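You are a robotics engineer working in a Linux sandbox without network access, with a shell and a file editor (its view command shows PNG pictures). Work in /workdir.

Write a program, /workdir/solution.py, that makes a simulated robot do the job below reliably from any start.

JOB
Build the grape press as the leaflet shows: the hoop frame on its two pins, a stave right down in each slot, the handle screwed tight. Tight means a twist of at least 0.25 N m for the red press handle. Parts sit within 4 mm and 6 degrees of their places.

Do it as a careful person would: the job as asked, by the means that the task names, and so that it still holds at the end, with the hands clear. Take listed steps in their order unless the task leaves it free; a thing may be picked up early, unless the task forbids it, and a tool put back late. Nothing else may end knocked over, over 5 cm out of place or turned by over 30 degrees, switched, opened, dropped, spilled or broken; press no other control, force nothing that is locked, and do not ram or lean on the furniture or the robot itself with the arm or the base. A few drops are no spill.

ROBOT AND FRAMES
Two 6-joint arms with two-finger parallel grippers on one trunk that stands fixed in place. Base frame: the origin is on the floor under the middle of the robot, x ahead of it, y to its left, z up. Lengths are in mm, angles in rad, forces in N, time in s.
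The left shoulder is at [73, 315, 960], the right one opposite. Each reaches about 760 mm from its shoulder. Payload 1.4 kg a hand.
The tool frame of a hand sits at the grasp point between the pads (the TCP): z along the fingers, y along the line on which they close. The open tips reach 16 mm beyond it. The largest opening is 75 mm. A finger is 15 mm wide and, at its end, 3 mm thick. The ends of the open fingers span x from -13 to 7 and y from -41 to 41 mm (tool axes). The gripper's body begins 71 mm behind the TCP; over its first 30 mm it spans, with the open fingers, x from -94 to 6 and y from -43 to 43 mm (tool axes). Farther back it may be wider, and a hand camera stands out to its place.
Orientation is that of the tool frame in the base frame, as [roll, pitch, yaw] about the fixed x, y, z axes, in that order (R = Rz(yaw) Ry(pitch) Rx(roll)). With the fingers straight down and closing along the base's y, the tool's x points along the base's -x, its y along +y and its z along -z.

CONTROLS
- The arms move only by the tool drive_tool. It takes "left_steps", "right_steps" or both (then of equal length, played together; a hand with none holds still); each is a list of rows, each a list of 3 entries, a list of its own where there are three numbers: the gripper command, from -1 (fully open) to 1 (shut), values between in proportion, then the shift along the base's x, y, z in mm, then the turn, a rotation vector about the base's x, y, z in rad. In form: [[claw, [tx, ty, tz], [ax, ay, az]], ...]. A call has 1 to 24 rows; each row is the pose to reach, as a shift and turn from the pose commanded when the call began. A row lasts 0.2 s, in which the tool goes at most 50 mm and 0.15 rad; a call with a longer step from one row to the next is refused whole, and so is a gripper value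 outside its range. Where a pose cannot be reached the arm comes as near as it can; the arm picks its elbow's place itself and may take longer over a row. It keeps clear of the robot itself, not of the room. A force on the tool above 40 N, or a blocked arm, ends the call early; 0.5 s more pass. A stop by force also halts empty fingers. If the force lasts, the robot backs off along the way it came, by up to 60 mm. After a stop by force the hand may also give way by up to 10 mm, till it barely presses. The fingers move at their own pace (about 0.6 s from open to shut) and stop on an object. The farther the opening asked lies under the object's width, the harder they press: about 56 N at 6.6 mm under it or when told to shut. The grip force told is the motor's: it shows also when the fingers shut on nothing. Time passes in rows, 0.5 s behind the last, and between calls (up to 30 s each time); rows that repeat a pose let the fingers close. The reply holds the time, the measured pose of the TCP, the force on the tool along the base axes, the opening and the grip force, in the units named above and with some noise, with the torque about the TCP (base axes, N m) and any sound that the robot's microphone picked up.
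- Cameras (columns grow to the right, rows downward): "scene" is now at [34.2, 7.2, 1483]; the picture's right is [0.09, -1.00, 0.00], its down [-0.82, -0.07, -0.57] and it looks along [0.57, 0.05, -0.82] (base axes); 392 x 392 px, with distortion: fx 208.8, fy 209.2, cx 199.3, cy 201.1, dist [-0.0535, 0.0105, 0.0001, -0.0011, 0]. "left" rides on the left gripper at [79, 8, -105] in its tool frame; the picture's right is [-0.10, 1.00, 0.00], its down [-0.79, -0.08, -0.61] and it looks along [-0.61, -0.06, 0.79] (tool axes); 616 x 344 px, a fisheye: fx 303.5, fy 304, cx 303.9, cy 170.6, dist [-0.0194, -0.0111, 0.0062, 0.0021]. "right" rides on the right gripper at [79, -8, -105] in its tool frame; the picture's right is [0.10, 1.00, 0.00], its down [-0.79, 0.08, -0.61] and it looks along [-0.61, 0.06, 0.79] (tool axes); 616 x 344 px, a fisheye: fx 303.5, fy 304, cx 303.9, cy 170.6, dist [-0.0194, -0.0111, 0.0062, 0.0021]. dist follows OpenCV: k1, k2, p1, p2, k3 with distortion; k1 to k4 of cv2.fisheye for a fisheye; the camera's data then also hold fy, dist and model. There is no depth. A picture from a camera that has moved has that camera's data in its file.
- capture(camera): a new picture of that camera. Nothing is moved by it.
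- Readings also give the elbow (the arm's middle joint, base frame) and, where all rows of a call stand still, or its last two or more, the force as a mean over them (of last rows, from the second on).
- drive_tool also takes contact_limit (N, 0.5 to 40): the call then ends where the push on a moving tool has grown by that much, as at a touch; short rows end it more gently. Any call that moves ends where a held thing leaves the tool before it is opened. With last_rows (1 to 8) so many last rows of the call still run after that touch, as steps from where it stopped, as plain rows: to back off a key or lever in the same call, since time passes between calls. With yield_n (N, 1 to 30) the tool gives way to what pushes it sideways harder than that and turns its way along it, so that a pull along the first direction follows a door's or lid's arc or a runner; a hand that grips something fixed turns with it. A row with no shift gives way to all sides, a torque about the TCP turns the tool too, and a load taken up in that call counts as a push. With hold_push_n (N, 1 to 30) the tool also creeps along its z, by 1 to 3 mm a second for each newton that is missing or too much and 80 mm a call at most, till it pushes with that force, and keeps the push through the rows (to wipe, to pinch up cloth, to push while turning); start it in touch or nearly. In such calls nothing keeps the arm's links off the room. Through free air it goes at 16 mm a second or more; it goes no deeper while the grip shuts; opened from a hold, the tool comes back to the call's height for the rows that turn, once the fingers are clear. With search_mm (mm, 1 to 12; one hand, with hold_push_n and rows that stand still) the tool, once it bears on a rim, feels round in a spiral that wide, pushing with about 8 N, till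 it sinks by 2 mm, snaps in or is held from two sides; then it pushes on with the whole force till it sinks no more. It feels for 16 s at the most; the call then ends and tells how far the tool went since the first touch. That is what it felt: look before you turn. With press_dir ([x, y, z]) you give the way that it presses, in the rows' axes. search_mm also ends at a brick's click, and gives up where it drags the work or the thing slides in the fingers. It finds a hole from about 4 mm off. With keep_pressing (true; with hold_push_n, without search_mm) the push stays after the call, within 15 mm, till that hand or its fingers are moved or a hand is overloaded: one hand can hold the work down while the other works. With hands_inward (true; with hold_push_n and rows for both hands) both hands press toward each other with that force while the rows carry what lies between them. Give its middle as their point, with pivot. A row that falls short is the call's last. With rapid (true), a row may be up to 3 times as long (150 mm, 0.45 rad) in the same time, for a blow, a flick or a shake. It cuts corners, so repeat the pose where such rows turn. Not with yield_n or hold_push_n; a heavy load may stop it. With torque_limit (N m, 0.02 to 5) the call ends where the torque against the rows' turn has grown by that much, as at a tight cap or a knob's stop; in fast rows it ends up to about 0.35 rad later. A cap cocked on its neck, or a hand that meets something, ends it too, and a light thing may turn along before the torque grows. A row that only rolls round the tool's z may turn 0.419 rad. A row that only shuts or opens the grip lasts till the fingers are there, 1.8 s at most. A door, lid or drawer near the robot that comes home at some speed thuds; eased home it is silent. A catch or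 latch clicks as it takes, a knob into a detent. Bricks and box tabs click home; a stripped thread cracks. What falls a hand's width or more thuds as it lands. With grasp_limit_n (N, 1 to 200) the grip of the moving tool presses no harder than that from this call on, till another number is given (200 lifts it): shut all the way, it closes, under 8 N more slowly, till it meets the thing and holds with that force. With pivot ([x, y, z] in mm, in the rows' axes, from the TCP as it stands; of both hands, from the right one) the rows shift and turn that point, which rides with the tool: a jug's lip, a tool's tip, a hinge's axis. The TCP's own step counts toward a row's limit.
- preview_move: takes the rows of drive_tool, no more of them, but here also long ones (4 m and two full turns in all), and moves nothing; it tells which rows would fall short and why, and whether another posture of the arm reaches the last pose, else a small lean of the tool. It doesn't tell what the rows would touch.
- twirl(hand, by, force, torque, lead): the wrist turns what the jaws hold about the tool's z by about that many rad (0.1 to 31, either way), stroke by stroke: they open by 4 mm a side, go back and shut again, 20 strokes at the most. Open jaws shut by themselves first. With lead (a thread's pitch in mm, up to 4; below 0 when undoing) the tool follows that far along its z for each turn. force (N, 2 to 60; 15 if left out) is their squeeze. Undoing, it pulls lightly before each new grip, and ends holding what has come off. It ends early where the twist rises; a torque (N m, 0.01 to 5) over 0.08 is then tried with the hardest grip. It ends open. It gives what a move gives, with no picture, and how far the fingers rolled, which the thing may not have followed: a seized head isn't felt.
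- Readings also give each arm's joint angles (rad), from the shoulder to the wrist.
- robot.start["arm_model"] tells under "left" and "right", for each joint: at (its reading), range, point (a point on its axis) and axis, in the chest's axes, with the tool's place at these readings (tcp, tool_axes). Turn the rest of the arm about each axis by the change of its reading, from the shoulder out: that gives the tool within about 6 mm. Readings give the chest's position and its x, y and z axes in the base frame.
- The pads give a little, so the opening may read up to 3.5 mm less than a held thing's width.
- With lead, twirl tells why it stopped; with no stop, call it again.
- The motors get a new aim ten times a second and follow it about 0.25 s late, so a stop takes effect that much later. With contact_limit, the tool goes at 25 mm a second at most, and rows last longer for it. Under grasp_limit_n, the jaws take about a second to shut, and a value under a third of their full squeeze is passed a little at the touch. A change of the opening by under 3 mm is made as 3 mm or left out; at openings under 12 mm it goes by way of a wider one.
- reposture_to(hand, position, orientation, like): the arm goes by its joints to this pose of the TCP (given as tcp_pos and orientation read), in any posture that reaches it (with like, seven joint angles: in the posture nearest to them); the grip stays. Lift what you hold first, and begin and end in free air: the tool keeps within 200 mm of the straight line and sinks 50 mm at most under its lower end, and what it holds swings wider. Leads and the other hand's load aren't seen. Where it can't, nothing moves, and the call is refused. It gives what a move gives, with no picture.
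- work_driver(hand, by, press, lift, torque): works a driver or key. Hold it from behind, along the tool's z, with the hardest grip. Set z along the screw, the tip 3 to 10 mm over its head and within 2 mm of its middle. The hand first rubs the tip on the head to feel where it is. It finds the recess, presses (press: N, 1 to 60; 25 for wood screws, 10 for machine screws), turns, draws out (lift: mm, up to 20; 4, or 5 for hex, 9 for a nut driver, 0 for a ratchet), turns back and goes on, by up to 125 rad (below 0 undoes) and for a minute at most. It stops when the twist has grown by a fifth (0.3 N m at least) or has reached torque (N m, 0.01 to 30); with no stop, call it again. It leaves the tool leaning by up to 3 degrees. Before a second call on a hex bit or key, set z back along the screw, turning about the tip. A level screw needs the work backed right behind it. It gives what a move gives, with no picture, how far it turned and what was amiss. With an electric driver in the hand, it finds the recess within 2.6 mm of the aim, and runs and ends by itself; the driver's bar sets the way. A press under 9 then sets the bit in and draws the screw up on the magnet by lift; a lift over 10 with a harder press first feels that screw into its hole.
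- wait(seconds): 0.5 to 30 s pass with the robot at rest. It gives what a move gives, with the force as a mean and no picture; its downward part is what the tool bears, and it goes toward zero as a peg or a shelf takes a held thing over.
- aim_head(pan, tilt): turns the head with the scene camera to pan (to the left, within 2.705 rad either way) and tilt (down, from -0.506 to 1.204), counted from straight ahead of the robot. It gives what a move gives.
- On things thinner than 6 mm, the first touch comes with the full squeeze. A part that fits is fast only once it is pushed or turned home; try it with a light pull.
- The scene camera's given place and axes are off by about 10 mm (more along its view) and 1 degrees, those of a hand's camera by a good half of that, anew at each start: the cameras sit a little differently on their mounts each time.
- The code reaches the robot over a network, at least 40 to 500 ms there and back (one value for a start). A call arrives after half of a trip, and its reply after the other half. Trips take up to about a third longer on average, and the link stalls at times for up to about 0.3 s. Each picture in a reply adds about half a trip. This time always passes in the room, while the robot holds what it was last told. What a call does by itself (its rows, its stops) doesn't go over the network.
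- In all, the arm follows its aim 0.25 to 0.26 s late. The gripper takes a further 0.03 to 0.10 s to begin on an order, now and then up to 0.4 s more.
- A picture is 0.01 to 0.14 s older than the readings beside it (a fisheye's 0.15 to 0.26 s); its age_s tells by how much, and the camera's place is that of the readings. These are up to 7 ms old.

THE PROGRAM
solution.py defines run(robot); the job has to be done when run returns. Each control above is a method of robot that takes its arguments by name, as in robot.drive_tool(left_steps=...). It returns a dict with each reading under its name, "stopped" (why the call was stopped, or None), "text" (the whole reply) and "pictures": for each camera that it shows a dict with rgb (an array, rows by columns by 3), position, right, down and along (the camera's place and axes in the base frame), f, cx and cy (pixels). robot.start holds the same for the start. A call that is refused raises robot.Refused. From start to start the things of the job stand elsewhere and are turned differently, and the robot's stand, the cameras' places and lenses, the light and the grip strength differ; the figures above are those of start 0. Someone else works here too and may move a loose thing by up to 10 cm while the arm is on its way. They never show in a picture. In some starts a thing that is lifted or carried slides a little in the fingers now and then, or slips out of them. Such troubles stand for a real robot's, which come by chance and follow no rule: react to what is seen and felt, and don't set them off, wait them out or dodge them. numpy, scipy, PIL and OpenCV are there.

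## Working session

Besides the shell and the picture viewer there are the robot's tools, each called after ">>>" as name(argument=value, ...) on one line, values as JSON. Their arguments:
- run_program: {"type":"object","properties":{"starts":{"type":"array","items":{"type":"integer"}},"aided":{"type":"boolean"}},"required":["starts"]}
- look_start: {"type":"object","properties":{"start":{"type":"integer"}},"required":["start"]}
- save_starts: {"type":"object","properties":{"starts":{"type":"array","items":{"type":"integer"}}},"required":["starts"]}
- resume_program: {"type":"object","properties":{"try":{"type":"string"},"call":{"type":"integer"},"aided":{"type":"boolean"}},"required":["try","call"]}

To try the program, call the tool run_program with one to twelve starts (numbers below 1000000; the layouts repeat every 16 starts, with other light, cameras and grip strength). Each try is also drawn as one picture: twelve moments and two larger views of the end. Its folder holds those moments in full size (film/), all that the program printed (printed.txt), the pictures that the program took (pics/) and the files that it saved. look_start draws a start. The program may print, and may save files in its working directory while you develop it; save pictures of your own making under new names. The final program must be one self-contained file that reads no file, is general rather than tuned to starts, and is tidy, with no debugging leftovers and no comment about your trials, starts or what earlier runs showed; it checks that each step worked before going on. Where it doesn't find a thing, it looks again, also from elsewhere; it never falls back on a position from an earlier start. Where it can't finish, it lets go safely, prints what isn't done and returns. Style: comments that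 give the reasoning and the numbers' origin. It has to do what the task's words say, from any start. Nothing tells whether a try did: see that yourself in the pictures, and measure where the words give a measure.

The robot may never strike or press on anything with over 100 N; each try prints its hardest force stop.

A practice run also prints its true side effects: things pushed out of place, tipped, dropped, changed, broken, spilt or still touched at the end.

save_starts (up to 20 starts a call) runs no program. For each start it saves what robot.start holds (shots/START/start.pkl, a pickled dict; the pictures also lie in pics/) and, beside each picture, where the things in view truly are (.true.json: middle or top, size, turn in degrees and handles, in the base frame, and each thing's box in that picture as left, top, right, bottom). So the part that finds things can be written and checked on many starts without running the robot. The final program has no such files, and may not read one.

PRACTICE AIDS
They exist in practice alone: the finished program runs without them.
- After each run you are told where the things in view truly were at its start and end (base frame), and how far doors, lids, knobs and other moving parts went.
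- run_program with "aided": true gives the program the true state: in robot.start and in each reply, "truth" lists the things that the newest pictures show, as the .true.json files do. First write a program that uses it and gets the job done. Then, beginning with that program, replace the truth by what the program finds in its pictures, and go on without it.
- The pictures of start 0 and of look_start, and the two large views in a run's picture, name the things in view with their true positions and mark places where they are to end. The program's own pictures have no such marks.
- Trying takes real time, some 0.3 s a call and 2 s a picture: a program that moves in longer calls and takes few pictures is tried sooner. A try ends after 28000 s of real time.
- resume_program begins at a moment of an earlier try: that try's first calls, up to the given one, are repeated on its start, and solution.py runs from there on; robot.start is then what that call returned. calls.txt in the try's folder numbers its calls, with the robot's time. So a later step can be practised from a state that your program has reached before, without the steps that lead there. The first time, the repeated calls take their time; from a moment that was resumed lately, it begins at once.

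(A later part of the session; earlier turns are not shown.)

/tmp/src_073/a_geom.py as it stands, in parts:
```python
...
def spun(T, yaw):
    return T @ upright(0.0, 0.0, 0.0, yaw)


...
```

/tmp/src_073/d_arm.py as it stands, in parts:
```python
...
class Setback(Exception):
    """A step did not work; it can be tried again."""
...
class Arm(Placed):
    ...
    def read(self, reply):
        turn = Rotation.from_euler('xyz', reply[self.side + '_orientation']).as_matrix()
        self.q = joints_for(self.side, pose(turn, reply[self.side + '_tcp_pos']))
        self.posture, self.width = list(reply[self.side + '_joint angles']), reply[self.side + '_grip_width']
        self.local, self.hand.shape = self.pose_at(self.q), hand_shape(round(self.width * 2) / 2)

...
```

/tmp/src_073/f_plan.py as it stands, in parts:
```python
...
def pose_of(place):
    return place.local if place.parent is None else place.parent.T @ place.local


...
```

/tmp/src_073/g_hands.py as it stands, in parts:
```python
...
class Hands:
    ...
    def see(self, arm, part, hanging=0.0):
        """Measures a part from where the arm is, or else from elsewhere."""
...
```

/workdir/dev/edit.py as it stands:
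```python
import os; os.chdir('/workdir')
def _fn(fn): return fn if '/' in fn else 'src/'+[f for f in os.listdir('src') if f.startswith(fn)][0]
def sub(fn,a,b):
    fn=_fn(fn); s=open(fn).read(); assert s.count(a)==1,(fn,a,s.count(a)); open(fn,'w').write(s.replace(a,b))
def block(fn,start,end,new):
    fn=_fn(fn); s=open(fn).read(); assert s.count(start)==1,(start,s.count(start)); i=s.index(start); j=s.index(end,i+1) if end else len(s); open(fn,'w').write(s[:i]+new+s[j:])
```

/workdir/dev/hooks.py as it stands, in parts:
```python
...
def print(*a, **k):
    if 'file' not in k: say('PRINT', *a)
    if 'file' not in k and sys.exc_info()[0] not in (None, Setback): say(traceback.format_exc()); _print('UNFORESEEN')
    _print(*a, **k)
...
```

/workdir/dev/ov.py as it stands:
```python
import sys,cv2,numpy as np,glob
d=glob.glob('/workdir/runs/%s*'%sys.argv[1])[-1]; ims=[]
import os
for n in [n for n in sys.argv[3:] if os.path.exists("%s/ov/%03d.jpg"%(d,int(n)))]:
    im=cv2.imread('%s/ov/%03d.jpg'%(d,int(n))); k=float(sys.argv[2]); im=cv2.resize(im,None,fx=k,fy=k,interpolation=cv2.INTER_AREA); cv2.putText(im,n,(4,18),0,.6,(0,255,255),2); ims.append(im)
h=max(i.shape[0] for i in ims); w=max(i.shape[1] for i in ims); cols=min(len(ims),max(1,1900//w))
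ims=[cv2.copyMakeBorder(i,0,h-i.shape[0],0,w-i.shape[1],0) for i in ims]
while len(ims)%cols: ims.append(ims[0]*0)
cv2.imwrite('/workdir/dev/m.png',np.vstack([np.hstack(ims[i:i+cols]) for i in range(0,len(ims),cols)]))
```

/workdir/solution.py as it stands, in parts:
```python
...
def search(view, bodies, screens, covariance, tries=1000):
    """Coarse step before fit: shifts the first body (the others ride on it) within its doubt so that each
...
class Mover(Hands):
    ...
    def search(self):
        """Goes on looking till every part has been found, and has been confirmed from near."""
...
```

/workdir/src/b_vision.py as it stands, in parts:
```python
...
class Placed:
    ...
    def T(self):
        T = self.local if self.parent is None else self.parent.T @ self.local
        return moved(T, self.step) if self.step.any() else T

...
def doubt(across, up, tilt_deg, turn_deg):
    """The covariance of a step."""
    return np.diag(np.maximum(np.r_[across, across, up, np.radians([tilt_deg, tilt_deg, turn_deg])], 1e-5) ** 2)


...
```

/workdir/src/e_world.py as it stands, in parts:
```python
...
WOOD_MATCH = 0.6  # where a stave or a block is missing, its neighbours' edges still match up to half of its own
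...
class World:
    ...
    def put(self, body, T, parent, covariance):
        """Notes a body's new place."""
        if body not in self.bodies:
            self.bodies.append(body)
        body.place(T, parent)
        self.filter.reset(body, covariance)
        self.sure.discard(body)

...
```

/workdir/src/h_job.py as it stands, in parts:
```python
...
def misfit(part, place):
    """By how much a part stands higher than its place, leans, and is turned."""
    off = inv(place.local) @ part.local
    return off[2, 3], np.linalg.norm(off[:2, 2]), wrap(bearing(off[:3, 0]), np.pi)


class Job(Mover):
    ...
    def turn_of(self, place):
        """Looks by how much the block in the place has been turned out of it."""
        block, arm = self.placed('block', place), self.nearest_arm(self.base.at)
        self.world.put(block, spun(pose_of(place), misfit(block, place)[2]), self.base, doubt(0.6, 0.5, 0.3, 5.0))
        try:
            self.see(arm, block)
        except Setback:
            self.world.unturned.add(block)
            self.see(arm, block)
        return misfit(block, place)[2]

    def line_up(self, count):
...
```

```bash
cd /workdir && ls runs/078_start254 | head -40; cat runs/078_start254/printed.txt | head -40; ls runs | tail -n 16; sed -n 1,135p src/g_hands.py
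```

```text
calls.txt
ck00.pkl
ck01.pkl
ck02.pkl
ck03.pkl
ck04.pkl
ck05.pkl
ck06.pkl
ck07.pkl
ck08.pkl
fail.pkl
film
film.png
log.txt
ov
pics
printed.txt
solution.py
UNFORESEEN
blocks in line: 'NoneType' object has no attribute 'local'
UNFORESEEN
blocks in line: 'NoneType' object has no attribute 'local'
UNFORESEEN
blocks in line: 'NoneType' object has no attribute 'local'
UNFORESEEN
blocks in line: 'NoneType' object has no attribute 'local'
UNFORESEEN
blocks in line: 'NoneType' object has no attribute 'local'
UNFORESEEN
blocks in line: 'NoneType' object has no attribute 'local'
UNFORESEEN
blocks in line: 'NoneType' object has no attribute 'local'
UNFORESEEN
blocks in line: 'NoneType' object has no attribute 'local'
ments): job.withdraw(); raise RuntimeError('gave up ' + name)
                                                               ^^^^^^^^^^^^^^^^^^^^^^^^^^^^^^^^^^^^^
RuntimeError: gave up blocks in line

076_start248
076_start249
076_start250
076_start251
078_start249
078_start252
078_start253
078_start254
078_start255
078_start256
078_start257
078_start258
078_start259
078_start260
078_start261
078_start262


# ----------------------------------------------------------------------------------------------
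# Handling the parts
# ----------------------------------------------------------------------------------------------

class Hands:
    """Moving about, looking, taking and putting. One arm works at a time; the other waits aside."""

    def __init__(self, robot):
        self.world = World(robot)
        self.arms, self.parked, self.grip = self.world.arms, set(), None
        self.back = np.inf  # how far ahead the base stood at first: the leaflet stands behind that
        self.vacated = np.zeros(3)  # where the last part was taken from

    def nearest_arm(self, point):
        return min(self.arms, key=lambda arm: arm.distance(point))

    def other(self, arm):
        return self.arms[1 - self.arms.index(arm)]

    def park(self, arm):
        """Folds the arm to its own side, out of the head camera's view of the job."""
        if arm not in self.parked:
            arm.resync()
            side = np.sign(arm.axis[1])
            azimuth = side * max(1.25, 1.3 + side * self.world.ahead)
            goal = joints_for(arm.side, pose(tool_axes(azimuth, 0.0), arm.axis + 230.0 * toward(azimuth) + 1020.0 * UP))
            arm.follow(Room(self.world, arm).route(goal, arm.width, pace=45.0))
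            self.parked.add(arm)

    def travel(self, arm, T, opening=None, alone=True):
        if alone:
            self.park(self.other(arm))
        self.parked.discard(arm)
        arm.resync()
        path = Room(self.world, arm).route(arm.solve(T), max(arm.width, opening or 0.0))
        if opening is not None:
            arm.aim_grip(opening)
        arm.settle(T, path, rounds=1)

    def viewpoints(self, arm, target, distances, tilts=(-0.25, 0.0, 0.2, 0.4, 0.55)):
        """Poses, the best first, from which the arm's camera sees the target between or under the fingers."""
        room, options = Room(self.world, arm, ignore=[idle for idle in self.arms if idle.load is None]), []
        for far, swing, tilt in itertools.product(distances, (0.0, -0.4, 0.4, -0.8, 0.8, -1.4, 1.4), tilts):
            R = tool_axes(bearing(target - arm.axis) + swing, tilt)
            T = pose(R, target - R @ (CAMERA + far * unit([-0.4, 0.0, 0.9])))
            cost = awkwardness(arm, [T]) + 0.3 * tilt + 0.4 * (tilt < 0.0) + 0.004 * abs(far - distances[0])
            if (cost < np.inf and arm.distance(T[:3, 3]) > 200.0 and T[:3, 3] @ toward(self.world.ahead) < self.back + 100.0
                    and room.gap(T, OPEN) >= room.AMPLE):
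                options.append((cost, swing, T))
        options.sort(key=lambda option: option[0])
        swings = [swing for _, swing, _ in options]
        return [T for k, (_, swing, T) in enumerate(options) if swing not in swings[:k]]

    def inspect(self, arm, target, distances=(330.0, 280.0, 400.0)):
        """Goes to one viewpoint after the other, for as long as the caller wants more."""
        for T in self.viewpoints(arm, target, distances):
            self.travel(arm, T, OPEN)
            yield T

    def see(self, arm, part, hanging=0.0):
        """Measures a part from where the arm is, or else from elsewhere."""
        T, covariance = part.local.copy(), self.world.filter.own_doubt(part).copy()
        elsewhere = (looker for looker in (arm, self.other(arm)) for _ in self.inspect(looker, part.middle, (260.0, 330.0)))
        for looker in itertools.chain([arm], itertools.islice(elsewhere, 3)):
            seen = self.world.look(looker, part, hanging=hanging)[1]
            if part in seen and (part.parent is None or part.parent in seen) and (part.match > WOOD_MATCH or part.kind not in ('stave', 'block')):
                return
            if part.parent is not None:
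                self.world.put(part, part.parent.T @ T, part.parent, covariance)
        if part.kind == 'stave':
            self.world.forget(part)
        raise Setback(f'the {part.kind} is not to be seen where it should be')

    def expect(self, part, place, turn=0.0):
        """Notes a part as lying in its place, with the doubt of one that has just been let go."""
        self.world.put(part, spun(pose_of(place), turn), place.parent, doubt(1.0, 0.0, 0.0, 3.0) if place.parent is None else doubt(0.6, 2.0, 1.0, 3.0))

    def placed(self, kind, place):
        """The part that is in the place, or None."""
        apart = {part: np.abs(part.local[:3, 3] - place.local[:3, 3]) for part in self.world.all(kind) if part.parent is place.parent}
        return next((part for part, d in apart.items() if max(d[:2]) < 15.0 and (kind != 'block' or d[2] < 9.0)), None)

    def sight(self, arm, part):
        """Looks at a part that is about to be touched. Returns how far it is from where it was thought to be."""
        kind, was = part.kind, apply(inv(arm.T) @ part.T, part.shape.box)
        self.world.filter.widen(part, doubt(1.0, 0.0, 0.0, 1.0))
        seen = self.world.look(arm, part)[1]
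        there = part in seen or (part.parent in seen and part.seen < ENOUGH_POINTS)
        if not there:
            self.world.sure.discard(part)
            self.see(arm, part)
        if part.kind != kind:
            raise Setback(f'the {part.name} does not lie as it seemed to')
        return np.linalg.norm(apply(inv(arm.T) @ part.T, part.shape.box) - was, axis=1).max() if there else np.inf

    def take(self, part, place):
        """Takes the part with a grip that suits its place, and lifts it. Returns the Grip, or None if none suits."""
        world = self.world
        for _ in range(4):
            grip = choose_grip(world, self.arms, part, place)
            if grip is None:
                return None
            arm = grip.arm

            def tool(lift):
                return shifted(spun(part.T, grip.turn) @ grip.G, lift * UP)

            self.travel(arm, tool(55.0), grip.hold.opening)
            if self.sight(arm, part) > 25.0:
                continue
            over = part.shape.box[1, 2] - grip.hold.tips + 9.0
            arm.settle(tool(over), arm.line(tool(over), 15.0), rounds=1)
            if self.sight(arm, part) < 10.0:
                break
        else:
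            raise Setback(f'the {part.kind} does not stay put')
        arm.settle(tool(over))
        if arm.slide(-over * UP, 9.0, insist=2.0)[2] < -6.0:
            arm.slide(over * UP)
            raise Setback(f'the fingers came down on the {part.kind}')
        arm.open_to(0.0)
        if not -5.0 < arm.width - grip.hold.width < 3.0:
            arm.open_to(grip.hold.opening)
            arm.slide(over * UP)
            raise Setback(f'the fingers missed the {part.kind}')
        # The pads centre and square the part; along them it stays as it stood.
        slip = step_between(np.eye(4), inv(arm.T) @ spun(part.T, grip.turn) @ grip.G) * [1, 0, 1, 0, 1, 0]
        held = moved(np.eye(4), slip) @ inv(grip.G)
        # A part that is taken out of the press again must come all the way up.
        lift = 55.0 if part.parent is not place.parent or part.parent is None else max(pose_of(place)[2, 3] + place.entry - part.at[2], 20.0)
        arm.load, self.grip, self.vacated = part, grip, part.at
        world.put(part, arm.T @ held, arm, doubt_in_fingers(part, held, 1.0, 0.025, 0.01))
        arm.slide(lift * UP)
```

```bash
cd /workdir && grep -h "MISFIT block" runs/0[67]*_start*/log.txt | awk '{print $6}' | python -c "
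import sys,numpy as np
v=np.array([float(x) for x in sys.stdin.read().split()])
print(len(v), np.percentile(v,[0,0.2,1,50,99,99.8,100])); print(np.sort(v)[-15:], np.sort(v)[:8])"
grep -h "MISFIT frame" runs/07[68]_start*/log.txt | awk '{print $10}' | uniq | tr '\n' ' '; grep -n "placed(" src/*.py
```

```text
1627 [-0.6    -0.5    -0.3     0.3     3.      3.7496 12.4   ]
[ 3.2  3.2  3.2  3.2  3.3  3.3  3.4  3.5  3.5  3.5  3.6  3.8  4.5  7.6
 12.4] [-0.6 -0.6 -0.5 -0.5 -0.5 -0.5 -0.5 -0.4]
0.5 0.6 0.4 0.5 -0.0 -0.5 -0.0 -0.7 0.2 -0.0 0.5 4.2 0.4 -2.6 0.0 0.5 0.0 0.4 -1.8 0.2 -0.9 -0.6 src/g_hands.py:80:    def placed(self, kind, place):
src/g_hands.py:291:        free = [place for place in pockets(self.world.one('rack')) if self.placed('stave', place) is None]
src/g_hands.py:455:                if self.placed('stave', place) is None:
src/h_job.py:91:        if self.placed(kind, place) is None:
src/h_job.py:99:        self.put_right(self.placed(kind, place), place)
src/h_job.py:139:        block, holds = self.placed('block', place), [Hold(0.0, x, 0.0, 10.0, 34.0, 45.0) for x in (-30.0, -35.0, -24.0, 29.0)]
src/h_job.py:168:        block, arm = self.placed('block', place), self.nearest_arm(self.base.at)
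src/h_job.py:219:        if self.placed('handle', place) is not None:
```

```bash
cd /workdir && python dev/ov.py 078_start254 0.75 52 53 55 58
```

```text
(no output)
```

View /workdir/dev/m.png

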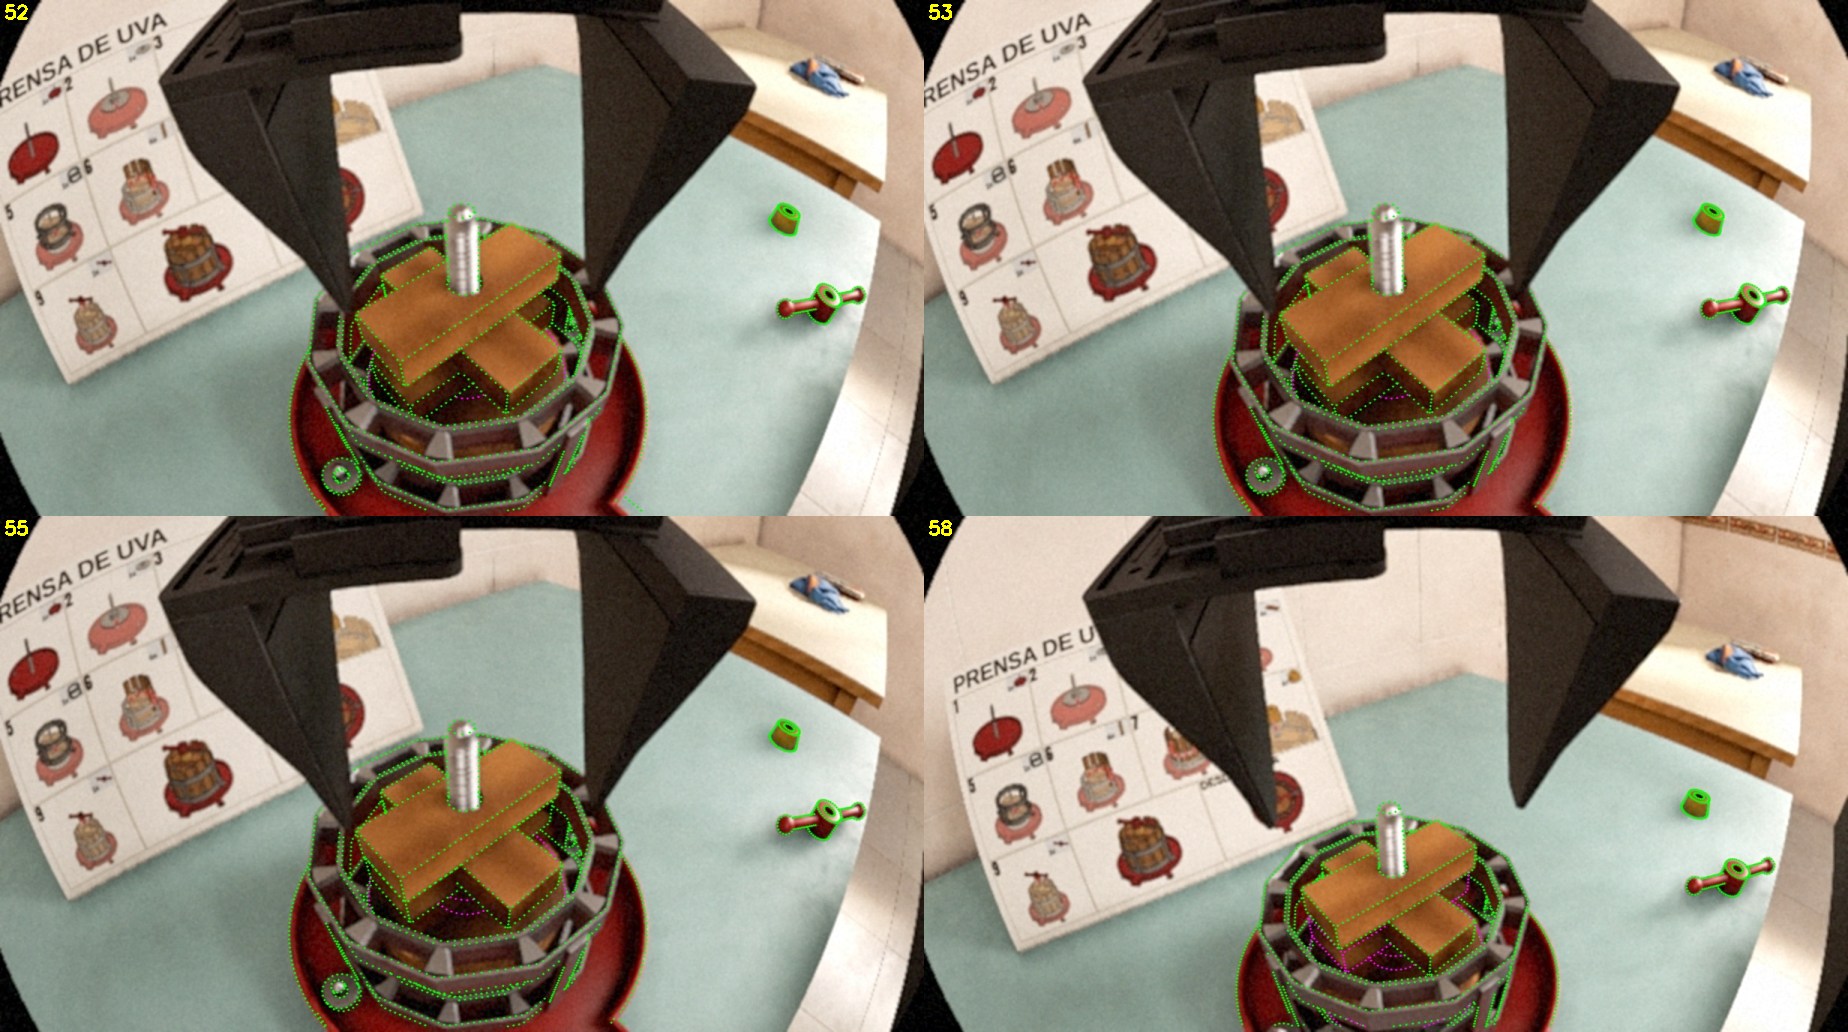

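```bash
cd /workdir && cp -r src /tmp/src_078 && python - <<'E'
exec(open('/workdir/dev/edit.py').read())
sub('h', '''        self.world.put(block, spun(pose_of(place), misfit(block, place)[2]), self.base, doubt(0.6, 0.5, 0.3, 5.0))
        try:
            self.see(arm, block)
        except Setback:
            self.world.unturned.add(block)
            self.see(arm, block)
        return misfit(block, place)[2]
''', '''        former = misfit(block, place)[2]
        for any_yaw in (False, True, None):
            self.world.put(block, spun(pose_of(place), former), self.base, doubt(0.6, 0.5, 0.3, 5.0))
            if any_yaw is None:
                raise Setback('a block is not to be seen')
            if any_yaw:
                self.world.unturned.add(block)
            with contextlib.suppress(Setback):
                self.see(arm, block)
                high, _, turn = misfit(block, place)
                if abs(high) < 6.0:  # or else the edges of a neighbour have been taken for its own
                    return turn
''')
E
grep -n "unturned" src/*.py
```

```text
src/e_world.py:104:        self.unturned = set()  # bodies whose features have yet to tell their yaw
src/e_world.py:235:                if (self.orient(view, body) if body in self.unturned else self.measure(view, [body])) and body.seen >= ENOUGH_POINTS:
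src/e_world.py:237:            elif body in self.unturned and body in seen and not self.orient(view, body):
src/e_world.py:295:            self.unturned.add(body)
src/e_world.py:319:        self.unturned.discard(body)
src/g_hands.py:383:        self.world.unturned.add(base)
src/h_job.py:96:                if body in self.world.unturned:
src/h_job.py:175:                self.world.unturned.add(block)
src/h_job.py:208:        self.world.unturned.add(self.base)  # the pins leave little room for an error in its yaw
src/h_job.py:256:        if handle in self.world.unturned:
src/h_job.py:270:            self.world.unturned.add(handle)
src/h_job.py:284:        self.world.unturned.add(handle)
```

```bash
cd /workdir && cp /tmp/src_078/h_job.py src/h_job.py && python - <<'E'
exec(open('/workdir/dev/edit.py').read())
sub('g', '''            if part in seen and (part.parent is None or part.parent in seen) and (part.match > WOOD_MATCH or part.kind not in ('stave', 'block')):
                return
''', '''            mistaken = part.kind in ('stave', 'block') and part.match <= WOOD_MATCH
            mistaken |= part.kind == 'block' and abs(part.local[2, 3] - T[2, 3]) > hanging + 6.0  # fitted to the edges of another in the stack
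            if part in seen and (part.parent is None or part.parent in seen) and not mistaken:
                return
''')
E
dev/b.sh "resume='/workdir/runs/078_start254/ck08.pkl', last=9"; sed -n 135,330p src/g_hands.py
```

```text
        arm.load, self.grip, self.vacated = part, grip, part.at
        world.put(part, arm.T @ held, arm, doubt_in_fingers(part, held, 1.0, 0.025, 0.01))
        arm.slide(lift * UP)
        self.check_load(arm)
        return grip

    def check_load(self, arm):
        """Looks, and measures how the load sits in the fingers. Returns what was seen."""
        part = arm.load
        seen = self.world.look(arm, part)[1]
        if part not in seen:
            raise Setback(f'the {part.kind} is not in the fingers as it was')
        return seen

    @staticmethod
    def tool_over(grip, place, lift):
        return shifted(spun(pose_of(place), grip.place_turn), lift * UP) @ place.tipped @ inv(grip.arm.load.local)

    def post_watcher(self, arm):
        """Has the other arm look from the side at the foot of the arm's load. Returns it, or None if it has no such view."""
        watcher, foot, options = self.other(arm), arm.load.at, []
        for T in self.viewpoints(watcher, foot, (390.0, 450.0, 520.0), (0.4, 0.55, 0.7, 0.85)):
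            way = bearing(foot - apply(T, CAMERA))
            if np.sign(arm.axis[1]) * wrap(way - bearing(foot - arm.axis)) > 0.6:  # on its own side of the forearm
                # It sees best what goes across its view, and a load swings across the line on which the fingers close.
                options.append((0.15 * len(options) - abs(toward(way) @ arm.T[:3, 1]), T))
        for _, T in sorted(options, key=lambda option: option[0]):
            with contextlib.suppress(Setback):
                self.travel(watcher, T, OPEN, alone=False)
                return watcher
        return None

    def bring_over(self, grip, place, watcher, offset=(0.0, 0.0, 0.0)):
        """Holds the load truly over its place, but for the offset."""
        arm = grip.arm
        for _ in range(3):
            self.check_load(arm)
            if watcher is not None:
                self.world.look(watcher, arm.load)
            T = shifted(self.tool_over(grip, place, place.entry), offset)
            far = np.linalg.norm(step_between(arm.T, T) * [1, 1, 1, 100, 100, 100])
            if far > 40.0:
                self.travel(arm, T, alone=False)
            else:
                arm.settle(T, arm.line(T, 12.0) if far > 8.0 else ())
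            if far < 4.0:
                break

    def enter(self, grip, place, depth):
        """Carries the load over and lowers it by the depth. Where it meets a rim or glances off, it comes up and is
        aimed anew, with the other arm watching. Returns that arm, if it does."""
        arm, part, watcher = grip.arm, grip.arm.load, None
        stave = part.kind == 'stave'
        # Beyond a lean of 28 degrees, a hand's camera sees neither a tall load's foot nor what is under it.
        blind = part.kind in ('stave', 'frame') and place.parent is not None and -grip.G[2, 2] < np.cos(np.radians(28))
        over = self.tool_over(grip, place, place.entry)
        # A load goes no higher than its way needs, for from high up it would bounce off the table. A stave topples from any height.
        if place.parent is not None and not stave:
            arm.follow(Room(self.world, arm).low_stretch(arm.solve(over), arm.width), hold=0)
        self.travel(arm, over)
        # The looks are good to about 1 mm, which is also a slot's play; later tries feel round the aim.
        for tries, (x, y) in enumerate([(0, 0), (0, 0), (0, -1.5), (0, 1.5), (-1.5, 0), (1.5, 0), (0, -3), (0, 3)]):
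            if watcher is None and (tries or blind):
                watcher = self.post_watcher(arm)
            self.bring_over(grip, place, watcher, pose_of(place)[:3, :3] @ [x, y, 0.0])
            short = arm.slide(-depth * UP, 6.0, insist=1.0)
            if stave:  # turned by 3 degrees, it jams in the slot's mouth
                short = arm.wiggle(part.at)
            astray = stave and np.hypot(*short[:2]) > 3.5
            if stave and watcher is not None and part in self.world.look(watcher, part)[1]:
                astray = np.hypot(*(part.at - pose_of(place)[:3, 3])[:2]) > 6.0  # beside the hoop, it is 13 mm off
            if short[2] > -8.0 and not astray:
                return watcher
            arm.slide(depth * UP)
        raise Setback(f'the {part.kind} does not go in')

    def find_pins(self, grip, place, watcher):
        """Gets the frame onto its pins. Held from one side, it may bind on them, and then sinks when it is wiggled or
        let go. Where it stays higher than that, it comes up, is aimed anew and turned a little."""
        arm = grip.arm
        for turn, binding in ((0.0, 9.0), (0.04, 13.0), (-0.04, 13.0), (0.0, 13.0), (0.0, 16.0)):
            if arm.wiggle(place.parent.at)[2] > -binding:
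                return
            arm.slide(40.0 * UP)
            self.bring_over(grip._replace(place_turn=grip.place_turn + turn), place._replace(entry=40.0), watcher)
            arm.slide(-40.0 * UP, 6.0, insist=1.0)
        raise Setback('the frame does not go on its pins')

    def put(self, grip, place):
        """Lowers the load into its place as far as the hand has room, and lets go."""
        arm = grip.arm
        watcher = self.enter(grip, place, 26.0)
        room, release = Room(self.world, arm), place.slack
        for lift in np.arange(place.slack, -0.1, -2.0):
            poses = [self.tool_over(grip, place, lift - down) for down in (0.0, 4.0)]
            if awkwardness(arm, poses) == np.inf or min(room.gap(T, grip.hold.opening) for T in poses) < 2.5:
                break
            release = lift
        with contextlib.suppress(Setback):  # the load is guided by now, and what becomes of it will be seen
            arm.slide((release + 26.0 - place.entry) * UP, 10.0, insist=2.0)
        if arm.load.kind == 'frame' and place.parent is not None:
            self.find_pins(grip, place, watcher)
        self.let_go(grip, place)

    def let_go(self, grip, place):
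        arm, part = grip.arm, grip.arm.load
        clear = max(self.tool_over(grip, place, max(place.entry, 45.0))[2, 3], pose_of(place)[2, 3] + part.shape.box[1, 2] + 35.0)
        arm.load = None
        self.expect(part, place, grip.place_turn)
        arm.follow([arm.aim])
        arm.open_to(min(grip.hold.opening, grip.hold.width + place.play))
        arm.rise(clear - arm.pose_at(arm.aim)[2, 3])
        self.see(arm, part, hanging=place.entry - 10.0)

    def touch(self, part, options, width, ignore=()):
        """Puts the fingertips on the part in the best of the options, which a function gives by what is known
        then (see choose_touch). Returns the arm and its shift; or None if there is no way."""
        for _ in range(4):
            chosen, planned = choose_touch(self.world, options(), width, ignore), part.T
            if chosen is None:
                return None
            arm, T, shift = chosen
            self.travel(arm, shifted(T, 45.0 * UP), width)
            if self.sight(arm, part) < 20.0:
                T = shifted(T, apply(part.T @ inv(planned), T[:3, 3]) - T[:3, 3] + 45.0 * UP)
                arm.settle(T, rounds=2)
                arm.slide(-45.0 * UP, 10.0, insist=2.0)
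                return arm, shift
        raise Setback(f'the {part.kind} does not stay put')

    def lift_off(self, arm, part, gone, turn_doubt):
        """Lifts the fingertips from a part that they have drawn about that far, and looks where it has got to."""
        self.world.put(part, shifted(part.T, gone * [1, 1, 0]), None, doubt(12.0, 0.0, 0.0, turn_doubt))
        arm.rise(55.0)
        self.see(arm, part)


class Mover(Hands):
    """Finding things, and getting them within reach."""

    def __init__(self, robot):
        super().__init__(robot)
        self.top = None  # the outline within which things may be put

    def free_places(self, part, shunned=()):
        """Rows of x, y and yaw at which the part can lie on the table, clear of other things and the shunned outlines."""
        grid, rows = np.mgrid[-200.0:800.0:15.0, -900.0:900.0:15.0].reshape(2, -1).T, []
        own = np.linalg.norm(grid - (part.at if part.parent is None else self.vacated)[:2], axis=1) < 16.0
        grid = grid[(depth_in(self.top, grid) > 20.0) & (own | (grid @ toward(self.world.ahead)[:2] < self.back))]
        for yaw in yaws(20, 180) if ALIKE[part.name] is BOTH_WAYS else (0.0,):
            outline = turned(hull(np.concatenate(part.shape.corners)), yaw)
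            spots = grid[depth_in(self.top, grid[:, None] + outline).min(1) > 8.0]
            for taken in [*shunned] + [other.footprint() for other in self.world.standing() if other is not part]:
                spots = spots[depth_in(taken[:, None] - outline, spots) < -15.0]
            rows.append(np.c_[spots, np.full(len(spots), yaw)])
        return np.concatenate(rows)

    def free_pockets(self, arms):
        free = [place for place in pockets(self.world.one('rack')) if self.placed('stave', place) is None]
        return sorted(free, key=lambda place: max(arm.distance(pose_of(place)[:3, 3]) for arm in arms))

    def spare_places(self, part, arms, shunned=()):
        """Some unlike places, the handiest for the arms first, at which to leave the part for a while."""
        if part.kind == 'stave':
            return self.free_pockets(arms)
        rows, chosen = self.free_places(part, shunned), []
        # An arm works best at about 430 mm from its axis, with the fingers heading away from that; or across, to swing a stave up.
        best = bearing((rows[:, :2] - arms[0].axis[:2]).T) + np.pi / 2 * (part.kind == 'lying stave')
        headings = rows[:, 2] - best + np.array([[hold.heading] for hold in HOLDS[part.kind]])
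        off = (np.max([np.abs(arm.distance(rows) - 430.0) for arm in arms], 0)
               + 100.0 * np.abs(wrap(headings, np.pi)).min(0) * (ALIKE[part.name] is BOTH_WAYS))
        for x, y, yaw in rows[np.argsort(off)]:
            if len(chosen) < 30 and all(np.hypot(x - a, y - b) + 60.0 * abs(wrap(yaw - c, np.pi)) > 40.0 for a, b, c in chosen):
                chosen.append((x, y, yaw))
        return [Place(None, upright(x, y, TABLE_Z, yaw), 30.0, 0.0, ALIKE[part.kind]) for x, y, yaw in chosen]

    def set_aside(self, part, place, shunned=()):
        """Lays the part where it can be taken anew for the place. Returns whether there was such a spot."""
        world, goal = self.world, part.T if place is None else pose_of(place)
        takers = sorted((arm for arm in self.arms if choose_grip(world, [arm], part, None)), key=lambda arm: arm.distance(goal[:3, 3]))
        for giver in sorted(self.arms, key=lambda arm: arm.distance(goal[:3, 3])) if takers else ():
            for between in self.spare_places(part, [giver, takers[0]], shunned):
                grip = self.take(part, between) if choose_grip(world, [giver], part, place, where=pose_of(between)) else None
                if grip is not None:
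                    self.put(grip, between)
                    return True
        return False

    def clear_around(self, part):
        """Lays aside the nearest other part that may keep a hand from this one. Returns whether it did."""
        inward = unit((self.nearest_arm(part.at).axis - part.at)[:2])
        needed = hull([part.footprint() + along * inward + 50.0 * toward(a)[:2] for along in (0.0, 110.0) for a in yaws(45, 360)])
        others = [other for other in self.world.standing() if other is not part and other.kind in HOLDS
                  and depth_in(needed[:, None] - other.footprint(), np.zeros(2)) > 0.0]
        return any(self.set_aside(other, None, [needed]) for other in sorted(others, key=lambda other: np.linalg.norm(other.at - part.at)))
```

>>> resume_program(try="078_start254", call=182)

```text
start 254: the program ran to its end; ended at 454 s after 35 calls; force stops 0; side effects: none; picture: runs/079_start254/film.png
truly, at the start (base frame, mm): grape press base middle [432.0, 37.0, 830.0], turned -93.0 degrees; steel strainer middle [542.0, -160.0, 751.0], turned -82.0 degrees; round pressing board middle [545.0, -349.0, 755.0], turned -174.0 degrees; pressing block middle [409.0, -160.0, 749.0], turned -84.0 degrees; pressing block middle [321.0, -154.0, 749.0], turned -82.0 degrees; pressing block middle [402.0, -280.0, 749.0], turned -168.0 degrees; brass thrust collar middle [361.0, -407.0, 751.0], turned -58.0 degrees; slotted hoop frame middle [501.0, 317.0, 782.0], turned -92.0 degrees; oak stave middle [263.0, 455.0, 802.0], turned -77.0 degrees; oak stave middle [272.0, 414.0, 802.0], turned -77.0 degrees; oak stave middle [281.0, 374.0, 802.0], turned -77.0 degrees; oak stave middle [291.0, 333.0, 802.0],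 turned -77.0 degrees; oak stave middle [300.0, 292.0, 802.0], turned -77.0 degrees; oak stave middle [309.0, 251.0, 802.0], turned -77.0 degrees; oak stave middle [314.0, 467.0, 802.0], turned -77.0 degrees; oak stave middle [323.0, 426.0, 802.0], turned -77.0 degrees
truly, at the end (base frame, mm): grape press base middle [432.0, 37.0, 830.0], turned -93.0 degrees; steel strainer middle [441.0, 36.0, 785.0], turned -53.0 degrees; round pressing board middle [443.0, 36.0, 811.0], turned -121.0 degrees; pressing block middle [443.0, 36.0, 835.0], turned -90.0 degrees; pressing block middle [442.0, 37.0, 853.0], turned 1.0 degrees; pressing block middle [442.0, 37.0, 871.0], turned -89.0 degrees; brass thrust collar middle [361.0, -407.0, 751.0], turned -58.0 degrees; slotted hoop frame middle [442.0, 37.0, 816.0], turned -93.0 degrees; oak stave middle [439.0, -31.0, 832.0], turned 177.0 degrees; oak stave middle [272.0, 414.0, 802.0], turned -77.0 degrees; oak stave middle [281.0, 374.0, 802.0], turned -77.0 degrees; oak stave middle [291.0, 333.0, 802.0], turned -77.0 degrees; oak stave middle [300.0, 292.0, 802.0], turned -77.0 degrees; oak stave middle [309.0, 251.0, 802.0], turned -77.0 degrees; oak stave middle [314.0, 467.0, 802.0], turned -77.0 degrees; oak stave middle [323.0, 426.0, 802.0], turned -77.0 degrees
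```

```bash
cd /workdir && cut -c1-170 runs/079_start254/log.txt | head -50; grep -n "MISFIT\|=====\|orient base" runs/078_start254/log.txt | head -50 | cut -c1-120
```

```text
   0.0 c182 ===== 8 blocks in line
   0.0 c182 MISFIT block high 0.0 tilt 0.1 turn 3.2 xy [-0.  -0.2]
   0.0 c183 look 53 left hand:0.91(0.0) base:0.60/1048(0.2,0.1) handl:0.92/144(0.2,0.0) coll:0.72/88(0.4,0.0) bloc:0.74/152(0.6,0.2)
   0.0 c183 MISFIT block high 0.3 tilt 0.1 turn 3.1 xy [-0.1 -0.3]
   0.0 c183 MISFIT block high -0.2 tilt 0.1 turn 2.9 xy [-0.5 -0.3]
   0.0 c184 look 54 left hand:0.91(0.0) base:0.63/1110(0.1,0.0) handl:0.90/144(0.1,0.0) coll:0.73/88(0.3,0.0) bloc:0.83/93(0.6,1.0)
   0.0 c184 MISFIT block high 0.1 tilt 0.2 turn 3.8 xy [-0.4 -0.3]
   0.0 c184 MISFIT block high 1.3 tilt 0.8 turn 2.2 xy [ 0.5 -1.1]
   0.0 c185 look 55 left hand:0.94(0.0) base:0.65/1131(0.1,0.0) handl:0.92/144(0.1,0.0) coll:0.76/88(0.2,0.0) bloc:0.42>>0.50/76(5.7,7.1)
 398.8 c187   settle left 1 at [399.9  61.8 958.8] miss [ 0.6 -0.4  1. ] [-1.9 -0.1 -3.3] lag [-0.9  2.4 -6.9  2.6 -0.9 -2.3]
 398.8 c188 look 56 left hand:0.93(0.0) base:0.68/1138(0.4,0.1) handl:0.90/144(0.3,0.0) bloc:0.68/73(0.6,0.6)
 398.8 c188 MISFIT block high 0.2 tilt 0.0 turn 2.8 xy [0.4 0.4]
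 398.8 c188 ===== 9 stave 1
 398.8 c188 grip stave left hold [ 0.  0.  0. 98. 10. 20.  0.] tilt 31 turns 0 0 0.1s
 407.8 c190   settle left 2 at [265.4 443.3 915.7] miss [ 0.2  2.  -0.1] [-2.4  8.1  0.1] lag [ 0.5  2.6  0.2 -0.   0.6 -0.1]
 407.8 c191 look 57 left rack:0.81/236(1.2,0.1) stav:0.93/96(0.9,1.3)
 410.6 c192   settle left 1 at [265.  446.  886.5] miss [ 0.1 -0.4  0.1] [-0.8 -1.2 -0.1] lag [-0.7 -1.6  0.4  0.8 -1.4  0.7]
 410.6 c193 look 58 left rack:0.86/360(0.4,0.1) stav:0.78/99(0.3,0.9)
 413.0 c194   settle left 1 at [265.5 446.1 887. ] miss [-0.5 -0.7 -0.3] [-2.4  3.2 -2.9] lag [-0.8  0.   0.8  1.9 -1.  -2.4]
 414.5 c195   slide [ -0.  -0. -26.] short [ 0.3 -1.  -0.7] F [-0.5, 0.0, 0.6] lag [-4.8  0.8  2.7 -2.8  0.6 -1.7]
 415.8 c196   grip 0.0 -> 9.0 at [264.8 446.4 861.4]
 417.6 c197   slide [ 0.  0. 55.] short [ 0.1 -0.4 -0.4] F [-1.2, 0.0, -2.2] lag [-1.9  1.   0.7 -1.2  0.2 -4.3]
 417.6 c198 look 59 left rack:0.87/248(0.7,0.1) stav:0.91/109(0.5,0.4)
 427.0 c200   settle left 2 at [434.5 -36.2 982.3] miss [ 1.2 -0.6  0.9] [-0.9 -5.3  0.2] lag [-0.4  0.1 -3.4 -2.7  3.  -1.5]
 435.3 c203   settle right 2 at [ 274.7 -149.6 1039.2] miss [ 0.6 -0.3 -0.3] [-0.4 -0.8 -2.6] lag [-1.8  0.6  1.  -1.9 -1.1 -0.3]
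 435.3 c203   watcher far 390 across 0.61 elev 35
 435.3 c204 look 60 left base:0.72/334(0.6,0.1) stav:0.89/120(0.2,0.2)
 435.3 c204   foot r/t/z [-1.3 -1.9  7.9] mid [-1.3 -1.4  7.4] yaw -0.1
 435.3 c205 look 61 right hand:0.97(0.0) base:0.69/1413(0.5,0.0) stav:0.80>>0.94/139(4.0,0.1)
 435.3 c205   foot r/t/z [-1.  -0.9  3.9] mid [-1.1 -0.6  3.4] yaw -0.1
 439.2 c206   settle left 1 at [435.1 -37.1 987.6] miss [-0.3  0.1 -0.5] [-1.5 -1.8  0.2] lag [-0.6 -4.6 10.1 -7.6  0.7  0.6]
 439.2 c207 look 62 left base:0.71>>0.77/309(1.1,0.4) stav:0.89/121(0.5,0.2)
 439.2 c207   foot r/t/z [-0.6  1.6  9.8] mid [-0.6  1.8  9.3] yaw 0.2
 439.2 c208 look 63 right hand:0.96(0.0) base:0.71/1438(0.6,0.1) stav:0.93/139(0.3,0.1)
 439.2 c208   foot r/t/z [-0.5  1.4  9.9] mid [-0.6  1.7  9.4] yaw 0.3
 443.0 c209   settle left 1 at [434.2 -37.7 985.5] miss [-0.2  0.6  1. ] [-3.   0.4  0.2] lag [ 1.  -4.1  2.5  0.1 -2.2  0.2]
 444.9 c210   slide [ -0.  -0. -26.] short [-0.1  0.8  0.8] F [0.8, -1.9, 0.5] lag [ 1.5 -6.3  7.4 -4.5 -1.3 -0.9]
 444.9 c211 look 64 right hand:0.96(0.0) base:0.71/1423(0.1,0.0) stav:0.92/103(0.5,0.1)
 444.9 c211   foot r/t/z [  0.2  -0.7 -17.8] mid [  0.5  -0.6 -18.3] yaw -0.0
 449.0 c213   slide [ -0.  -0. -67.] short [ 0.3 -0.1  0.6] F [-0.2, 0.6, 2.3] lag [-1.4 -3.3  4.9 -7.2  3.7 -7.1]
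 451.2 c215   grip 20.0 -> 20.1 at [435.3 -38.2 896. ]
 453.7 c217 look 65 left base:0.75/314(1.1,0.1) stav:0.83/59(1.0,0.1)
 453.7 c217 MISFIT stave high 1.0 tilt 0.1 turn 0.1 xy [ 0.1 -0. ]
 453.7 c217 ===== end
1:   0.0 c0 ===== 0 survey
13:  29.6 c8   orient base True -94 -> -94 0.65 vs 0.04 0.7s
21:  54.9 c17 ===== 1 base
22:  54.9 c17 ===== 2 strainer
40:  90.2 c37 MISFIT strainer high 0.5 tilt 0.5 turn -48.0 xy [-0.2 -0.3]
41:  90.2 c37 ===== 3 board
59: 131.8 c58 MISFIT board high 0.4 tilt 0.4 turn -48.0 xy [ 0.  -0.2]
60: 131.8 c58 ===== 4 block 1
82: 179.1 c84 MISFIT block high 1.3 tilt 0.4 turn 0.4 xy [-0.1 -0.1]
83: 179.1 c84 MISFIT block high 1.3 tilt 0.4 turn 0.4 xy [-0.1 -0.1]
87: 197.6 c90 MISFIT block high 2.0 tilt 2.1 turn 0.1 xy [ 0.3 -1.1]
88: 197.6 c90 ===== 5 block 2
106: 234.4 c110 MISFIT block high 0.7 tilt 0.9 turn 0.2 xy [-0.9 -0.6]
107: 234.4 c110 MISFIT block high 0.7 tilt 0.9 turn 0.2 xy [-0.9 -0.6]
109: 234.4 c111 MISFIT block high 0.2 tilt 0.1 turn 0.2 xy [-1.  -0.5]
110: 234.4 c111 MISFIT block high 1.7 tilt 2.1 turn 0.2 xy [ 0.4 -1.1]
112: 234.4 c112 MISFIT block high 2.2 tilt 1.3 turn 0.2 xy [ 0.8 -1.1]
113: 234.4 c112 ===== 6 block 3
131: 284.9 c136 MISFIT block high -0.1 tilt 0.7 turn 0.4 xy [ 0.2 -0.6]
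132: 284.9 c136 MISFIT block high -0.1 tilt 0.7 turn 0.4 xy [ 0.2 -0.6]
136: 303.4 c142 MISFIT block high -0.0 tilt 0.1 turn 0.5 xy [-0.1 -0.3]
137: 303.4 c142 MISFIT block high 0.2 tilt 0.1 turn 0.2 xy [-1.  -0.4]
139: 303.4 c143 MISFIT block high -0.2 tilt 0.1 turn 0.2 xy [-0.5 -0.3]
140: 303.4 c143 MISFIT block high 2.2 tilt 1.3 turn 0.1 xy [ 0.8 -1.1]
142: 303.4 c144 MISFIT block high 1.3 tilt 0.7 turn -0.4 xy [ 0.5 -1.1]
143: 303.4 c144 ===== 7 frame
144: 303.4 c145   orient base False -94 -> -94 0.00 vs 0.00 0.3s
147: 309.4 c147   orient base False -94 -> -94 0.00 vs 0.00 0.3s
150: 313.8 c149   orient base False -94 -> -94 0.00 vs 0.00 0.4s
153: 319.4 c151   orient base True -94 -> -94 0.65 vs 0.00 0.8s
181: 391.7 c182 MISFIT frame high 0.4 tilt 0.1 turn -2.6 xy [-0.3  0.3]
182: 391.7 c182 MISFIT frame high 0.4 tilt 0.1 turn -2.6 xy [-0.3  0.3]
183: 391.7 c182 ===== 8 blocks in line
184: 391.7 c182 MISFIT block high 0.0 tilt 0.1 turn 3.2 xy [-0.  -0.2]
186: 391.7 c183 MISFIT block high 0.2 tilt 0.1 turn 3.2 xy [-0.1 -0.4]
187: 391.7 c183 MISFIT block high -0.2 tilt 0.1 turn 2.9 xy [-0.5 -0.3]
189: 391.7 c184 MISFIT block high 0.1 tilt 0.2 turn 3.8 xy [-0.3 -0.3]
190: 391.7 c184 MISFIT block high 1.3 tilt 0.8 turn 2.2 xy [ 0.5 -1.1]
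192: 391.7 c185 MISFIT block high 12.4 tilt 0.6 turn 3.1 xy [1.4 2.7]
193: 391.7 c185 MISFIT block high 0.2 tilt 0.1 turn 3.2 xy [-0.  -0.4]
201: 425.8 c195 MISFIT block high 0.0 tilt 0.0 turn -0.0 xy [-0.  0.]
205: 442.4 c201 MISFIT block high 0.2 tilt 0.1 turn 0.6 xy [ 0.3 -0.2]
206: 442.4 c201 MISFIT block high 0.1 tilt 0.2 turn 3.9 xy [-0.3 -0.3]
208: 442.4 c202 MISFIT block high 0.0 tilt 0.2 turn 4.0 xy [-0.2 -0.4]
221:    r = _misfit(part, place); say('MISFIT', part.kind, 'high %.1f tilt %.1f turn %.1f' % (r[0], np.degrees(r[1]), np
228: 452.2 c206 MISFIT block high 0.2 tilt 0.1 turn 0.7 xy [ 0.3 -0.2]
232: 461.4 c210 MISFIT block high 0.3 tilt 0.1 turn 0.7 xy [ 0.3 -0.2]
233: 461.4 c210 MISFIT block high 0.0 tilt 0.2 turn 4.0 xy [-0.2 -0.4]
235: 461.4 c211 MISFIT block high 0.0 tilt 0.2 turn 4.1 xy [-0.2 -0.4]
248:    r = _misfit(part, place); say('MISFIT', part.kind, 'high %.1f tilt %.1f turn %.1f' % (r[0], np.degrees(r[1]), np
```

```bash
cd /workdir && cat src/*.py > solution.py && python -c "
import ast,sys
src=open('solution.py').read(); ast.parse(src)
print(len(src.splitlines()), max(map(len,src.splitlines())))
import re
print([l for l in src.splitlines() if re.search(r'open\(|pickle|imwrite|truth|TODO|print\(', l)])
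" && python -m pyflakes solution.py 2>&1 | head; cp solution.py /tmp/solution_080.py
```

```text
2610 155
['    def footprint(self):', '            touching = other.footprint()[:, None] - body.footprint()  # the shifts at which the two overlap', '            for taken in [*shunned] + [other.footprint() for other in self.world.standing() if other is not part]:', '        needed = hull([part.footprint() + along * inward + 50.0 * toward(a)[:2] for along in (0.0, 110.0) for a in yaws(45, 360)])', '                  and depth_in(needed[:, None] - other.footprint(), np.zeros(2)) > 0.0]', '        self.top = np.concatenate([hull(world.table(surely=True))] + [body.footprint() for body in world.standing()])', '                swept = hull([base.footprint() + along * shift[:2] + 16.0 * toward(a)[:2] for along in (0, 1) for a in yaws(90, 360)])', "                print(f'{name}: {trouble}')", "        print(f'withdrawing: {setback}')", "    print('Not done: ' + ', '.join(left) if left else 'The press is built.')"]
python3.13: No module named pyflakes
```

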